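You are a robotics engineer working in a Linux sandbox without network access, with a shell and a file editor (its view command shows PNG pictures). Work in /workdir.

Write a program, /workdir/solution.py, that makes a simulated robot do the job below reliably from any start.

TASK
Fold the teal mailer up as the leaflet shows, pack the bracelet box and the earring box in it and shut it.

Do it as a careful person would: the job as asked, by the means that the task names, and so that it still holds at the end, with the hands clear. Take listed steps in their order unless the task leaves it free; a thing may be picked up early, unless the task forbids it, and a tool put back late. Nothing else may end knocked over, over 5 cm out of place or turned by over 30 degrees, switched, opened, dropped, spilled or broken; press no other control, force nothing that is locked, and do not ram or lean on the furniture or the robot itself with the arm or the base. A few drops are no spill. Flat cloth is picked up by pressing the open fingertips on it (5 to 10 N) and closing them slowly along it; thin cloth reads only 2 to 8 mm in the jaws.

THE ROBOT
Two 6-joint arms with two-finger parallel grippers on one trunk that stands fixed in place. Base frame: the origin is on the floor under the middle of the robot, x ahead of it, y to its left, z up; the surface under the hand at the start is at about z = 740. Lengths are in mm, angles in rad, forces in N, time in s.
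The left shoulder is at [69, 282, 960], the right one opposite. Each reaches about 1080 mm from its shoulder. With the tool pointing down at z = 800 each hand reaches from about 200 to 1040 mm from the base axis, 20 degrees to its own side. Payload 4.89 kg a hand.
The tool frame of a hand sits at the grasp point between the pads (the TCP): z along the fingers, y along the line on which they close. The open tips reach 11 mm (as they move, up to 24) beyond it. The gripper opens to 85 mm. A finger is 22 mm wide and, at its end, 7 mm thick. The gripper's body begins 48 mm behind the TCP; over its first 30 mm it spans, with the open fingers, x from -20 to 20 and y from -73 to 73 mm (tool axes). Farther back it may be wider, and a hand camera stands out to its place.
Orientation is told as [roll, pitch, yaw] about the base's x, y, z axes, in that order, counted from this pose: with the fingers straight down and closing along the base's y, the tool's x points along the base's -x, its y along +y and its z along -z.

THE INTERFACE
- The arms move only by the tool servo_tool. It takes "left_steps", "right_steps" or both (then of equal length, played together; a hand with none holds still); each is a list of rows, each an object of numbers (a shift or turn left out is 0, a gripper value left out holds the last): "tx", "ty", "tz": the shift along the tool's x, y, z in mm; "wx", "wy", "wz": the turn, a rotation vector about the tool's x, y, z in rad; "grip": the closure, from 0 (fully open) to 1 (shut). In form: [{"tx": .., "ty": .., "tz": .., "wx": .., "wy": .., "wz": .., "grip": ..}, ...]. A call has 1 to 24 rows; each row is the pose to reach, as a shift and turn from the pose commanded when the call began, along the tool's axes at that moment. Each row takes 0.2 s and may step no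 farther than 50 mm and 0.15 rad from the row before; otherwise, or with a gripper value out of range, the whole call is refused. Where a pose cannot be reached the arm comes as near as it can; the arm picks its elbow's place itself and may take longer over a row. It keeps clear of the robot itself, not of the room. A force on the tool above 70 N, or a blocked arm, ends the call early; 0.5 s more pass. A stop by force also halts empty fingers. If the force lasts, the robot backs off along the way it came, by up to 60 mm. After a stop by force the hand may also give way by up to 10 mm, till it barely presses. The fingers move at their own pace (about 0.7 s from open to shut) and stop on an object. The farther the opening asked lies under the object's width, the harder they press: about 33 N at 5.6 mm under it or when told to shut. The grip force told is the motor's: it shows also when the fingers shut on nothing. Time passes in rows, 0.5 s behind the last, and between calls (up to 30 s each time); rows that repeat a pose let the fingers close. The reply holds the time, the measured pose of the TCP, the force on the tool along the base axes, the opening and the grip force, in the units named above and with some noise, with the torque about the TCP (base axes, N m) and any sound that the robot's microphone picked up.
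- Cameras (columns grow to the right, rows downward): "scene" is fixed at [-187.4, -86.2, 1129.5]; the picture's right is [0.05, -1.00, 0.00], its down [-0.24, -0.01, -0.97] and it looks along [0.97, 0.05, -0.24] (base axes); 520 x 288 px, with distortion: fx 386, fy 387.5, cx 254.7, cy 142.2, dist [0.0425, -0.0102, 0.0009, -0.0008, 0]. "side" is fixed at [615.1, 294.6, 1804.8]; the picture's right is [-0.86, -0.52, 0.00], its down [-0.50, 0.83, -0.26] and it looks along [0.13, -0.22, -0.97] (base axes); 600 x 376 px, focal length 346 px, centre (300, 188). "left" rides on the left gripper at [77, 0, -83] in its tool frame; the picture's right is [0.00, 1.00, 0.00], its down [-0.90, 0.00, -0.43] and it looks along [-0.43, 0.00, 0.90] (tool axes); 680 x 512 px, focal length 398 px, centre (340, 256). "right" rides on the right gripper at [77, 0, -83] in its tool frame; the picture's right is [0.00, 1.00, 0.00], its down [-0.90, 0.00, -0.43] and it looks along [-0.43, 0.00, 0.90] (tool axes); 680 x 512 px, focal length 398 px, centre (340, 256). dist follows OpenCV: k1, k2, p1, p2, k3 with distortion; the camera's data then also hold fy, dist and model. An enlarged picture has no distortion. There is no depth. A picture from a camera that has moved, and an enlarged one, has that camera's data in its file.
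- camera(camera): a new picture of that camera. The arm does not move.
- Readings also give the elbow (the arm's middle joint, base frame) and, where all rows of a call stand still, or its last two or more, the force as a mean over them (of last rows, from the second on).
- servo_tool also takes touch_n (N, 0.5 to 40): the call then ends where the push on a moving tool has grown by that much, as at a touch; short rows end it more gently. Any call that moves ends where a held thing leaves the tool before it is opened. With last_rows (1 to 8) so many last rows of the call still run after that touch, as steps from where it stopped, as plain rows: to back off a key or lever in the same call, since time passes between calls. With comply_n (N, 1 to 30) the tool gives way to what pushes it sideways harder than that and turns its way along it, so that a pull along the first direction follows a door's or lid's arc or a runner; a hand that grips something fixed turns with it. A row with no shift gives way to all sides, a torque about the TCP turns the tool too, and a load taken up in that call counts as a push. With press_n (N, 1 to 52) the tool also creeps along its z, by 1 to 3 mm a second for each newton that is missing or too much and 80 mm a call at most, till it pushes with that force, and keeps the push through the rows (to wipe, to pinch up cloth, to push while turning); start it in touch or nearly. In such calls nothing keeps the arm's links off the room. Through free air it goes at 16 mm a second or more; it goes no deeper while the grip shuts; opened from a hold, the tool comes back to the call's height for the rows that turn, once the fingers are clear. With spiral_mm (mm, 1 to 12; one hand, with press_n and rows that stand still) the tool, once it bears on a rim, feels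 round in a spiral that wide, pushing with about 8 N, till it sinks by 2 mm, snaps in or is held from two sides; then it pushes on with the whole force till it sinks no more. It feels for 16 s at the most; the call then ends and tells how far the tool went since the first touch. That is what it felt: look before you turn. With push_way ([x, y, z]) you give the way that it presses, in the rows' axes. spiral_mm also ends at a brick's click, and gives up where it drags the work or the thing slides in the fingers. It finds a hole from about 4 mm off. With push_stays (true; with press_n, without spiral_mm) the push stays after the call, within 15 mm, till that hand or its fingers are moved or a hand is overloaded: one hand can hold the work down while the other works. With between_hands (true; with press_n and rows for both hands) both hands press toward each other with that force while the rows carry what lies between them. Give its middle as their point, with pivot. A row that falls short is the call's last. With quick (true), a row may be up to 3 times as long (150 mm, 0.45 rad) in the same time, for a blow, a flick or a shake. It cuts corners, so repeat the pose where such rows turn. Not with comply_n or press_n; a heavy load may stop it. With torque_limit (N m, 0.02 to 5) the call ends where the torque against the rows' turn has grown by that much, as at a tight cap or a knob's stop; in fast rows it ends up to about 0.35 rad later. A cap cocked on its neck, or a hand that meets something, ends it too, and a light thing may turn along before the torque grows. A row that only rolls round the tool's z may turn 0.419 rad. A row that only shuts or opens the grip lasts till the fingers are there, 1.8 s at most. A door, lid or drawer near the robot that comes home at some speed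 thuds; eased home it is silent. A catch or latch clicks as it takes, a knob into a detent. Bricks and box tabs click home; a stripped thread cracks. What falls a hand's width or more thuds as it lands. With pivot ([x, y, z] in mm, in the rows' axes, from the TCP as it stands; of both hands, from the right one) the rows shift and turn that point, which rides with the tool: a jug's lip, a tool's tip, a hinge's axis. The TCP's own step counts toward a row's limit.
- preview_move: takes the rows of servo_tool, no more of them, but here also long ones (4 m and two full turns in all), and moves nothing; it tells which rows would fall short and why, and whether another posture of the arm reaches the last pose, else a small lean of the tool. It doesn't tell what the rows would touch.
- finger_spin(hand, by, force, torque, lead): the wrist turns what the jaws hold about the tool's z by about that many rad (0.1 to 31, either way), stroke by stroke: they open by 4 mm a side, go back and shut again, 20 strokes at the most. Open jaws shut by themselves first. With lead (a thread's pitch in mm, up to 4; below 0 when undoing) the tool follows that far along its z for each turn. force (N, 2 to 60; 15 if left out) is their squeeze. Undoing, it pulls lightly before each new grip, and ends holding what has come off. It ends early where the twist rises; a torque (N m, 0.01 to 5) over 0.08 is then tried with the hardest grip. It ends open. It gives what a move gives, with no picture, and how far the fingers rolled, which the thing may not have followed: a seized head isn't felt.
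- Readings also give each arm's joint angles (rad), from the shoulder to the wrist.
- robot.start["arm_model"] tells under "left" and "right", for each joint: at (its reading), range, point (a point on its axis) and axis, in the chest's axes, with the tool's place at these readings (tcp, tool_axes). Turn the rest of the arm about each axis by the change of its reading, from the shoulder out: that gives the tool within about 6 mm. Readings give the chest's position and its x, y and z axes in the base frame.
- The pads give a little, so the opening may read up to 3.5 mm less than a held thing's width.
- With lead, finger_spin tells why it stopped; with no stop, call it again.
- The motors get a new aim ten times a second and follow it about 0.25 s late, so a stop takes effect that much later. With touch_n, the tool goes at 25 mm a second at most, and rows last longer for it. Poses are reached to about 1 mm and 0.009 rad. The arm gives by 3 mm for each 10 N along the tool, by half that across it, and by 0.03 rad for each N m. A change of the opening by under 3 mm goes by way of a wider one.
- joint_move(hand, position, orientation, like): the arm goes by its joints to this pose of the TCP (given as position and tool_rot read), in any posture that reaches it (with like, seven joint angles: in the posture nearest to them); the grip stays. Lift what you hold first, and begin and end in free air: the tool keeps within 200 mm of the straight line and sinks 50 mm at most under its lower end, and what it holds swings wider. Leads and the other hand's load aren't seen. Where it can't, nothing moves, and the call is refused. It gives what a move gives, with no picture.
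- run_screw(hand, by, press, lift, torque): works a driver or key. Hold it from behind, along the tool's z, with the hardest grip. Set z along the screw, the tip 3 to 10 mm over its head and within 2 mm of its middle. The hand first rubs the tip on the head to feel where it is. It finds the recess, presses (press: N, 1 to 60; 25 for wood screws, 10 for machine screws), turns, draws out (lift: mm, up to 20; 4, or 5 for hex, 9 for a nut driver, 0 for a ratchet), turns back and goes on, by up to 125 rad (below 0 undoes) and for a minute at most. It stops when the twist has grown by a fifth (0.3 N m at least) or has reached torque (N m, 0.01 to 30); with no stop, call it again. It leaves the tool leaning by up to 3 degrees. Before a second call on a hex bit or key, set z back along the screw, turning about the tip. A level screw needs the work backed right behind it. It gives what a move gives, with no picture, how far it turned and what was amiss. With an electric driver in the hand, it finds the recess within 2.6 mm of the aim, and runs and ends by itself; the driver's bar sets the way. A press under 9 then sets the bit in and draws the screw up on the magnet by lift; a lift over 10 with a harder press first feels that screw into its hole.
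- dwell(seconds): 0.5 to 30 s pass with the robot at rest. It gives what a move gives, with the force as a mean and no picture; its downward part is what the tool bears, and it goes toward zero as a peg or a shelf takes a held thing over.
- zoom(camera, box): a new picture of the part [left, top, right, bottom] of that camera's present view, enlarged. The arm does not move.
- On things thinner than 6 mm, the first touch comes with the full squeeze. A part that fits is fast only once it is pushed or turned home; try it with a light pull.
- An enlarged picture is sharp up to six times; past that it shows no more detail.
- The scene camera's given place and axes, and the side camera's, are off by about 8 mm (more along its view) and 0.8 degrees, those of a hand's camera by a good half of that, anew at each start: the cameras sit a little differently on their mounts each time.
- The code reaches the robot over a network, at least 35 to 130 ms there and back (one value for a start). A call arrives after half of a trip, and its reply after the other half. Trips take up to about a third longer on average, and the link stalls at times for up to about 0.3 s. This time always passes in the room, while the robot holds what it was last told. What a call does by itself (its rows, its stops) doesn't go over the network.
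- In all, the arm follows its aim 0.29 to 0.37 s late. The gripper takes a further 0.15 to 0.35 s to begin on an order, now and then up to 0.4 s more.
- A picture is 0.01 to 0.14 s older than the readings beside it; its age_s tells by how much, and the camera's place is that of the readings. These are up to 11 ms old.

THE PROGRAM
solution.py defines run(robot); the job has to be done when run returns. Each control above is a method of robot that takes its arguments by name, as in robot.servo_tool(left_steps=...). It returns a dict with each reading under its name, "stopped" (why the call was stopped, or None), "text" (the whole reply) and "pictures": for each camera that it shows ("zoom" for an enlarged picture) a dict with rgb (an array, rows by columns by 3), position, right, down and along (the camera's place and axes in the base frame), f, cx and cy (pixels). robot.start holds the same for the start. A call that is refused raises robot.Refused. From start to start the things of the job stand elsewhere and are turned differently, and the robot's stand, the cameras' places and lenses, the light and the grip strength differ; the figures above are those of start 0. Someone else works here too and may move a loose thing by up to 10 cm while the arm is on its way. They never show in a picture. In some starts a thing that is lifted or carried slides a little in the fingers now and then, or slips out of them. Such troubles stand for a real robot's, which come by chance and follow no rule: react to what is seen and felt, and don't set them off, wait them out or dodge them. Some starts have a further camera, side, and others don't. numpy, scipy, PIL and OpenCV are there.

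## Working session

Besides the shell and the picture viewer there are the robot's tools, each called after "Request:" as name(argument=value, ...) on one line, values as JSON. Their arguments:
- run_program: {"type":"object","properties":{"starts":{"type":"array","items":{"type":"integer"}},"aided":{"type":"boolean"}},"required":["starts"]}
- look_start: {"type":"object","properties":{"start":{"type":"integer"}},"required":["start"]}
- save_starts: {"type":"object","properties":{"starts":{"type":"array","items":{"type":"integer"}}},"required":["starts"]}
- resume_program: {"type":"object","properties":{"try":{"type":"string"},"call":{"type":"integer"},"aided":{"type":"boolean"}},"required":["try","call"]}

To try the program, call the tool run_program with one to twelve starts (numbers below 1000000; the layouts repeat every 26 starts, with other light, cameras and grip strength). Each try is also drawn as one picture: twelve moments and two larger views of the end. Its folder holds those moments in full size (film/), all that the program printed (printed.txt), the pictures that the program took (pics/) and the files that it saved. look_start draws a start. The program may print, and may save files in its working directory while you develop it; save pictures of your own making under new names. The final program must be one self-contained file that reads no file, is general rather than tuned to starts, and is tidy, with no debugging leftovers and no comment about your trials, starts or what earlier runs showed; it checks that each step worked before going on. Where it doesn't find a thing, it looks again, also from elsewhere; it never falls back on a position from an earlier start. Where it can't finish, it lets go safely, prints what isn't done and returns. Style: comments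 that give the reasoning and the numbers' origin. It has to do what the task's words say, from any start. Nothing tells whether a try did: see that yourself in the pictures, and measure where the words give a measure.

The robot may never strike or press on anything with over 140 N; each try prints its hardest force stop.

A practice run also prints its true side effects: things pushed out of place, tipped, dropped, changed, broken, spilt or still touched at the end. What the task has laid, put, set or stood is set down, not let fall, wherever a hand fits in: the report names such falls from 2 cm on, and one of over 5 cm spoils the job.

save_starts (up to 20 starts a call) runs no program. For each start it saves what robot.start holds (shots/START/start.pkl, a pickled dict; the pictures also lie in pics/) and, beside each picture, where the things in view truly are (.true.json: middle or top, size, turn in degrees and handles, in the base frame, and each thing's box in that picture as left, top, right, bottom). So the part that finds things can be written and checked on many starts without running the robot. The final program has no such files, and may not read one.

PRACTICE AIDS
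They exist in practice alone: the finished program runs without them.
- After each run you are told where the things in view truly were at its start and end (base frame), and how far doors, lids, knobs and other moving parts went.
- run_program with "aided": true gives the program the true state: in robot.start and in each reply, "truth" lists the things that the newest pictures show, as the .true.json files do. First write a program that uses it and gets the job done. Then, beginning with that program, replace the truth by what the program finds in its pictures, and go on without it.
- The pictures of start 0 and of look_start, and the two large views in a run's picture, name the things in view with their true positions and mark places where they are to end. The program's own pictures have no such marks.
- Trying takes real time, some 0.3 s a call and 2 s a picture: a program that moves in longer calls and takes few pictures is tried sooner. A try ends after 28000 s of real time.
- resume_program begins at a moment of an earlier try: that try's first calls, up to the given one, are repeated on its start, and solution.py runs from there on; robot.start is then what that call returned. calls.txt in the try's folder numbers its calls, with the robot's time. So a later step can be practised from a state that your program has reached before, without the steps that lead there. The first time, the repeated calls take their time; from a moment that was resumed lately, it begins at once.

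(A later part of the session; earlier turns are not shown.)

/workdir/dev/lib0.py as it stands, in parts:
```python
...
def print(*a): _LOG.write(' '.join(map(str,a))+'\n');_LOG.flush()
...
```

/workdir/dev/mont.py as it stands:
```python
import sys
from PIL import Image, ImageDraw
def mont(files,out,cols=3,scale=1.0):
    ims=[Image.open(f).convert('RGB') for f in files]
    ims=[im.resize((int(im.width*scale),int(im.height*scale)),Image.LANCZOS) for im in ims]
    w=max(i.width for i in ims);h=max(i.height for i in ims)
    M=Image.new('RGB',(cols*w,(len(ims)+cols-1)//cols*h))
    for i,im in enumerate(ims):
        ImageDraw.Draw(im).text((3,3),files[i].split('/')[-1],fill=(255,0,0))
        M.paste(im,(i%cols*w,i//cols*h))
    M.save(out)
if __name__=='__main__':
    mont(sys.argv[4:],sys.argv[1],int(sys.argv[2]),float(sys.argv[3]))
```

View /workdir/dev/a.png

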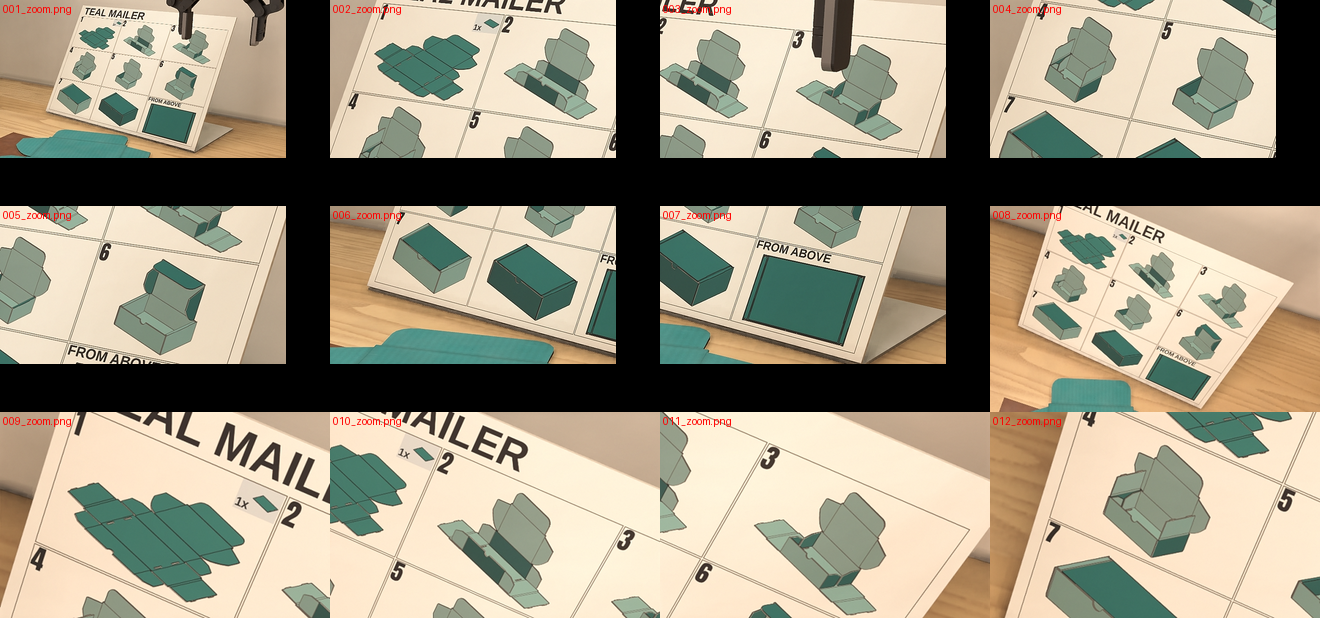

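```bash
cd /workdir; for r in 009 010 011 012; do echo == $r; cat runs/${r}_start11/printed.txt | head -8; done; which gcc cc g++ clang; cat runs/009_start11/log.txt | cut -c1-260 | head -30; cat runs/009_start11/calls.txt | cut -c1-150| head -30; python - <<'E'
import pickle
d=pickle.load(open('shots/11/start.pkl','rb'));print(d['text'][:1500])
E
```

```text
== 009
== 010
== 011
== 012
[1] left touch t=5.8 L tip[ 4.1 29.7 12.7] e[-0.9  1.7  1.7] F[-0.1  0.4 -0.1] w38.5 R tip[  25.8 -137.5    1. ] e[0.8 0.5 0.5] F[-0.1 -0.2 -0.4] w0.3  | [645.0, -206.0, 741.0] -88.0 t0
[2] press t=8.5 L tip[ 4.4 30.3  8.3] e[0. 0. 0.] F[-2.7 -4.1 32.2] w40.5 R tip[  25.3 -138.1    1.4] e[ 0.3 -0.1  0.9] F[ 0.1 -0.1 -0.1] w0.3  | [645.0, -206.0, 741.0] -88.0 t0
[3] push t=10.0 L tip[ 4.4 30.9  8.2] e[ 0.   0.6 -0.1] F[-3.6 -4.  44.8] w40.6 R tip[  25.9 -134.7    1.4] e[0. 0. 0.] F[ 0.9 -9.7  2.5] w0.3  | [646.0, -206.0, 741.0] -88.0 t0
[4] 10 t=12.3 L tip[ 4.4 31.1  8.3] e[0.  0.8 0. ] F[-3.1 -3.2 44.3] w40.6 R tip[  25.9 -133.4   10. ] e[0. 0. 0.] F[  1.1 -13.5  -0.5] w0.3 F=8.0 | [646.0, -206.0, 741.0] -88.0 t0
[5] 20 t=14.4 L tip[ 4.5 31.6  8.3] e[0.1 1.2 0. ] F[-3.1 -2.2 44.3] w40.6 R tip[  26.  -130.2   21.4] e[0. 0. 0.] F[  4.  -15.5   0.9] w0.3 F=18.7 | [647.0, -206.0, 741.0] -88.0 t0
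[6] 30 t=16.6 L tip[ 4.5 31.6  8.3] e[0.1 1.3 0. ] F[-3.2 -1.8 44. ] w40.6 R tip[  25.8 -125.    32.7] e[0. 0. 0.] F[  3.4 -14.7   4. ] w0.3 F=29.9 | [647.0, -206.0, 741.0] -88.0 t0
[7] 40 t=18.7 L tip[ 4.5 31.6  8.3] e[0.1 1.3 0. ] F[-3.2 -2.1 44.1] w40.6 R tip[  26.1 -117.7   42.6] e[0. 0. 0.] F[  3.3 -12.3   6.4] w0.3 F=41.3 | [647.0, -206.0, 741.0] -88.0 t0
[8] 50 t=20.8 L tip[ 4.5 31.6  8.3] e[0.2 1.2 0. ] F[-2.9 -2.2 43.9] w40.6 R tip[  26.  -109.2   50.6] e[0. 0. 0.] F[  1.9 -11.3   8.4] w0.3 F=52.1 | [647.0, -206.0, 741.0] -88.0 t0
[9] off t=24.2 R tip[  24.7 -128.7   41.9] e[-1.3  5.5 -3.7] F[ 0.2 -0.1  0.1] w0.3 F=23.4 | [647.0, -206.0, 741.0] -88.0 t0
[10] dwell t=27.8 R tip[  24.7 -128.7   41.9] e[-1.3  5.5 -3.7] F[ 0.1  0.1 -0.1] w0.3 F=23.4 | [647.0, -206.0, 741.0] -88.0 t0
[11] 90 t=32.3 R tip[ 24.5 -70.4  48.2] e[-0.5  3.5 -3.2] F[-0.2 -3.  -1.7] w0.3 F=87.9 Lo=0.6 Ro=0.6 | [651.0, -205.0, 741.0] -88.0 t0
[12] back80 t=34.2 R tip[ 24.4 -78.1  47.6] e[-0.6  4.5 -2.8] F[ 1.1 -2.  -0.3] w0.3 F=80.9 Lo=0.6 Ro=0.6 | [651.0, -206.0, 741.0] -88.0 t0
[13] back70 t=36.1 R tip[ 24.9 -86.1  45.2] e[-0.1  4.8 -2.7] F[-0.4 -2.1  0.8] w0.3 F=73.5 Lo=0.6 Ro=0.6 | [651.0, -206.0, 741.0] -88.0 t0
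[14] back55 t=38.0 R tip[ 24.8 -97.4  38.4] e[-0.2  4.9 -3.2] F[ 0.4 -1.3  0.7] w0.3 F=62.1 Lo=0.6 Ro=0.6 | [651.0, -206.0, 741.0] -88.0 t0
[15] dwell t=41.6 R tip[ 24.8 -97.3  38.4] e[-0.2  5.  -3.2] F[ 0.1 -1.4  0.6] w0.3 F=62.1 Lo=0.6 Ro=0.6 | [651.0, -206.0, 741.0] -88.0 t0
[16] to90 t=43.9 R tip[ 25.2 -69.7  48.9] e[ 0.2  4.2 -2.5] F[-0.9 -2.7 -1.2] w0.3 F=88.5 Lo=0.5 Ro=0.6 | [651.0, -206.0, 741.0] -88.0 t0
[17] to105 t=45.8 R tip[ 25.  -56.4  47.5] e[ 0.   4.5 -2.6] F[-0.3 -4.1 -0.8] w0.3 F=104.3 Lo=0.5 Ro=0.6 | [651.0, -206.0, 741.0] -88.0 t0
[18] to120 t=47.7 R tip[ 24.7 -45.8  44. ] e[-0.3  2.9 -1.4] F[-0.3 -9.7  5.1] w0.3 F=117.4 Lo=0.5 Ro=0.6 | [651.0, -206.0, 741.0] -88.0 t0
[19] to100 t=49.7 R tip[ 25.7 -60.6  48.2] e[ 0.7  4.6 -2.7] F[ 0.6 -2.2 -0.4] w0.3 F=99.2 Lo=0.5 Ro=0.6 | [651.0, -206.0, 741.0] -88.0 t0
[20] to80 t=51.6 R tip[ 25.5 -77.3  47.6] e[ 0.5  5.2 -2.8] F[-0.2 -1.1 -0.4] w0.3 F=81.5 Lo=0.5 Ro=0.6 | [651.0, -206.0, 741.0] -88.0 t0
[21] to120 t=53.9 R tip[ 24.5 -46.6  42.1] e[-0.5  2.1 -3.3] F[ -1.9 -12.4   2.1] w0.3 F=117.6 Lo=0.5 Ro=0.6 | [651.0, -206.0, 741.0] -88.0 t0
[22] to140 t=56.1 R tip[ 25.4 -37.   38.7] e[0. 0. 0.] F[  1.4 -33.3  23.2] w0.3 STOP row 6 (left hand): the force on the tool passed i F=127.2 LFe=-0.8 RFe=-0.9 LBe=0.6 RBe=0.8 Ro=0.6 | [652.0, -204.0, 741.0] -83.0 t0
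[23] to110 t=59.2 R tip[ 24.1 -56.7  47.6] e[-0.9 -0.  -1.3] F[ 0.3 -1.4  0.2] w0.3 F=95.0 LFe=-0.8 RFe=-0.9 LBe=0.6 RBe=0.8 | [657.0, -204.0, 742.0] -83.0 t0
[24] to90 t=62.0 R tip[ 24.3 -74.3  51.1] e[-0.7 -0.4 -0.3] F[ 0.1 -0.4 -0.1] w0.3 F=77.7 LFe=-0.8 RFe=-0.9 LBe=0.6 RBe=0.8 | [657.0, -204.0, 742.0] -83.0 t0
[25] dwell t=72.6 R tip[ 24.3 -74.5  51.1] e[-0.7 -0.6 -0.3] F[ 0.1 -0.3  0. ] w0.3 F=77.5 LFe=-0.8 RFe=-0.9 LBe=0.6 RBe=0.8 | [657.0, -204.0, 741.0] -83.0 t0
[27] snap side F=77.5 LFe=-0.8 RFe=-0.9 LBe=0.6 RBe=0.8 | [657.0, -204.0, 741.0] -83.0 t0
1 3.7 s servo_tool
2 5.8 s servo_tool
3 8.5 s servo_tool
4 10.0 s servo_tool
5 12.3 s servo_tool
6 14.4 s servo_tool
7 16.6 s servo_tool
8 18.7 s servo_tool
9 20.8 s servo_tool
10 24.2 s servo_tool
11 27.8 s dwell
12 32.3 s servo_tool
13 34.2 s servo_tool
14 36.1 s servo_tool
15 38.0 s servo_tool
16 41.6 s dwell
17 43.9 s servo_tool
18 45.8 s servo_tool
19 47.7 s servo_tool
20 49.7 s servo_tool
21 51.6 s servo_tool
22 53.9 s servo_tool
23 56.1 s servo_tool
24 59.2 s servo_tool
25 62.0 s servo_tool
26 72.6 s dwell
27 72.7 s camera
28 72.8 s zoom
time: 0.0
left_position: [553.0, 92.8, 996.5]
left_tool_rot: [0.0, 0.0, 0.0]
left_ft_force: [0.1, -0.1, 0.4]
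left_torque: [0.01, 0.03, -0.01]
left_grip_width: 85.3
left_gripper_force: 0.0
left_joint angles: [0.358, 0.255, 0.0, 1.662, 1.916, 1.571, 0.358]
left_elbow: [157.4, 377.6, 1367.8]
right_position: [552.5, -340.8, 1051.2]
right_tool_rot: [0.0, 0.0, 0.0]
right_ft_force: [-0.2, 0.9, -0.5]
right_torque: [-0.01, -0.01, -0.01]
right_grip_width: 85.3
right_gripper_force: 0.1
right_joint angles: [-0.112, -0.002, 0.0, 1.808, 1.808, 1.571, -0.112]
right_elbow: [58.4, -412.3, 1386.6]
chest position: [-0.0, -0.1, 960.0]
chest axes: [[1.0, -0.0002, 0.0], [0.0002, 1.0, 0.0], [0.0, 0.0, 1.0]]which: no gcc in (/usr/local/sbin:/usr/local/bin:/usr/sbin:/usr/bin:/sbin:/bin)
which: no cc in (/usr/local/sbin:/usr/local/bin:/usr/sbin:/usr/bin:/sbin:/bin)
which: no g++ in (/usr/local/sbin:/usr/local/bin:/usr/sbin:/usr/bin:/sbin:/bin)
which: no clang in (/usr/local/sbin:/usr/local/bin:/usr/sbin:/usr/bin:/sbin:/bin)
```

```bash
cd /workdir; python - <<'E'
import json,glob,pickle,numpy as np
for s in range(26):
    T={}
    for f in glob.glob(f'shots/{s}/pics/*.true.json'):
        for t in json.load(open(f))['things']: T[t['name']]=t
    d=pickle.load(open(f'shots/{s}/start.pkl','rb'))
    o=f"{s} L{np.round(d['left_position']).astype(int).tolist()} R{np.round(d['right_position']).astype(int).tolist()} "
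    for n,t in T.items():
        if 'size' in t and 'inside' not in n: o+=f" {n.split()[0][:5]}{[int(v) for v in t.get('centre',t.get('top'))[:2]]}{int(t['yaw'])}"
    print(o.replace(', ',','))
E
python dev/mont.py dev/a.png 3 0.8 shots/11/pics/000_left.png shots/11/pics/000_right.png shots/11/pics/000_scene.png $(ls runs/010_start11/film/* | sed -n '4p;8p;12p'); ls runs/010_start11/film
```

```text
0 L[625,321,1013] R[530,-182,1055]  teal[694,-24]-176 brace[854,300]111 earri[894,198]21 woode[869,263]21
1 L[589,207,980] R[653,-298,1022]  teal[660,-69]-102 brace[1012,97]-54 earri[947,186]-144
2 L[311,783,982] R[560,23,1024]  teal[526,384]-137 brace[536,639]-4 earri[426,647]-94 woode[496,642]-94
3 L[297,771,1016] R[467,83,1033]  teal[489,274]-107 brace[528,715]108 earri[562,611]18 woode[540,677]18
4 L[285,763,984] R[560,17,1031]  teal[519,273]-73 brace[545,709]131 earri[617,626]41 woode[571,679]41
5 L[584,176,1050] R[629,-381,1041]  teal[691,-143]146 brace[975,-9]52 earri[907,-95]-38 maile[885,-517]-140
6 L[429,567,1102] R[606,-423,982]  teal[726,-257]-21 brace[985,63]-72 earri[951,168]-162 maile[938,-570]-119
7 L[538,156,1068] R[648,-284,975]  teal[803,-133]157 brace[1052,87]2 earri[942,83]-88
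8 L[525,282,983] R[526,-194,1052]  teal[684,-49]-156 brace[906,156]-111 earri[945,259]159
9 L[403,592,1044] R[648,-388,1066]  teal[687,-166]152 brace[925,92]-158 earri[1027,132]112 maile[1009,-447]-129
10 L[709,267,1008] R[642,-228,997]  teal[781,-56]144 brace[962,163]-107 earri[994,268]163
11 L[553,93,996] R[552,-341,1051]  teal[645,-206]-88 brace[1041,-106]-57 earri[981,-14]-147
12 L[656,339,1062] R[610,-187,989]  teal[756,-36]-125 brace[1001,170]117 earri[1051,72]27
13 L[598,180,1077] R[632,-351,1030]  teal[647,-250]134 brace[968,28]5 earri[859,18]-85
14 L[608,262,991] R[574,-328,1037]  teal[602,-134]163 brace[928,93]-81 earri[910,201]-171
15 L[476,510,976] R[468,80,1046]  teal[556,184]-83 brace[528,596]-146 earri[620,657]124 woode[562,618]124
16 L[611,161,1026] R[577,-278,1029]  teal[566,-188]-90 brace[769,112]125 earri[832,22]35 woode[792,79]35
17 L[395,599,1080] R[534,-286,1053]  teal[561,-134]-36 brace[1015,148]49 earri[943,65]-41
18 L[528,285,996] R[651,-254,1008]  teal[669,-78]180 brace[984,89]-67 earri[940,190]-157 maile[872,-428]-141
19 L[589,122,994] R[539,-378,993]  teal[627,-140]166 brace[970,-154]-47 earri[895,-74]-137
20 L[609,231,974] R[566,-226,1075]  teal[665,-118]-116 brace[1050,53]-64 earri[1002,152]-154
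21 L[669,264,1028] R[657,-216,1020]  teal[658,-75]133 brace[895,271]114 earri[939,170]24
22 L[423,489,1032] R[556,70,1049]  teal[449,276]-133 brace[484,600]-125 earri[547,690]145 woode[507,633]145
23 L[696,272,973] R[680,-294,996]  teal[716,-98]-113 brace[944,116]164 earri[1050,85]74 maile[917,-438]-145
24 L[648,152,1027] R[583,-384,988]  teal[583,-244]174 brace[874,-22]158 earri[976,-63]68
25 L[376,637,1023] R[603,-240,1044]  teal[739,-59]116 brace[974,284]95 earri[983,175]5 maile[961,-354]-135
00_0s.png
01_6s.png
02_12s.png
03_19s.png
04_24s.png
05_30s.png
06_41s.png
07_47s.png
08_52s.png
09_57s.png
10_64s.png
11_64s.png
```

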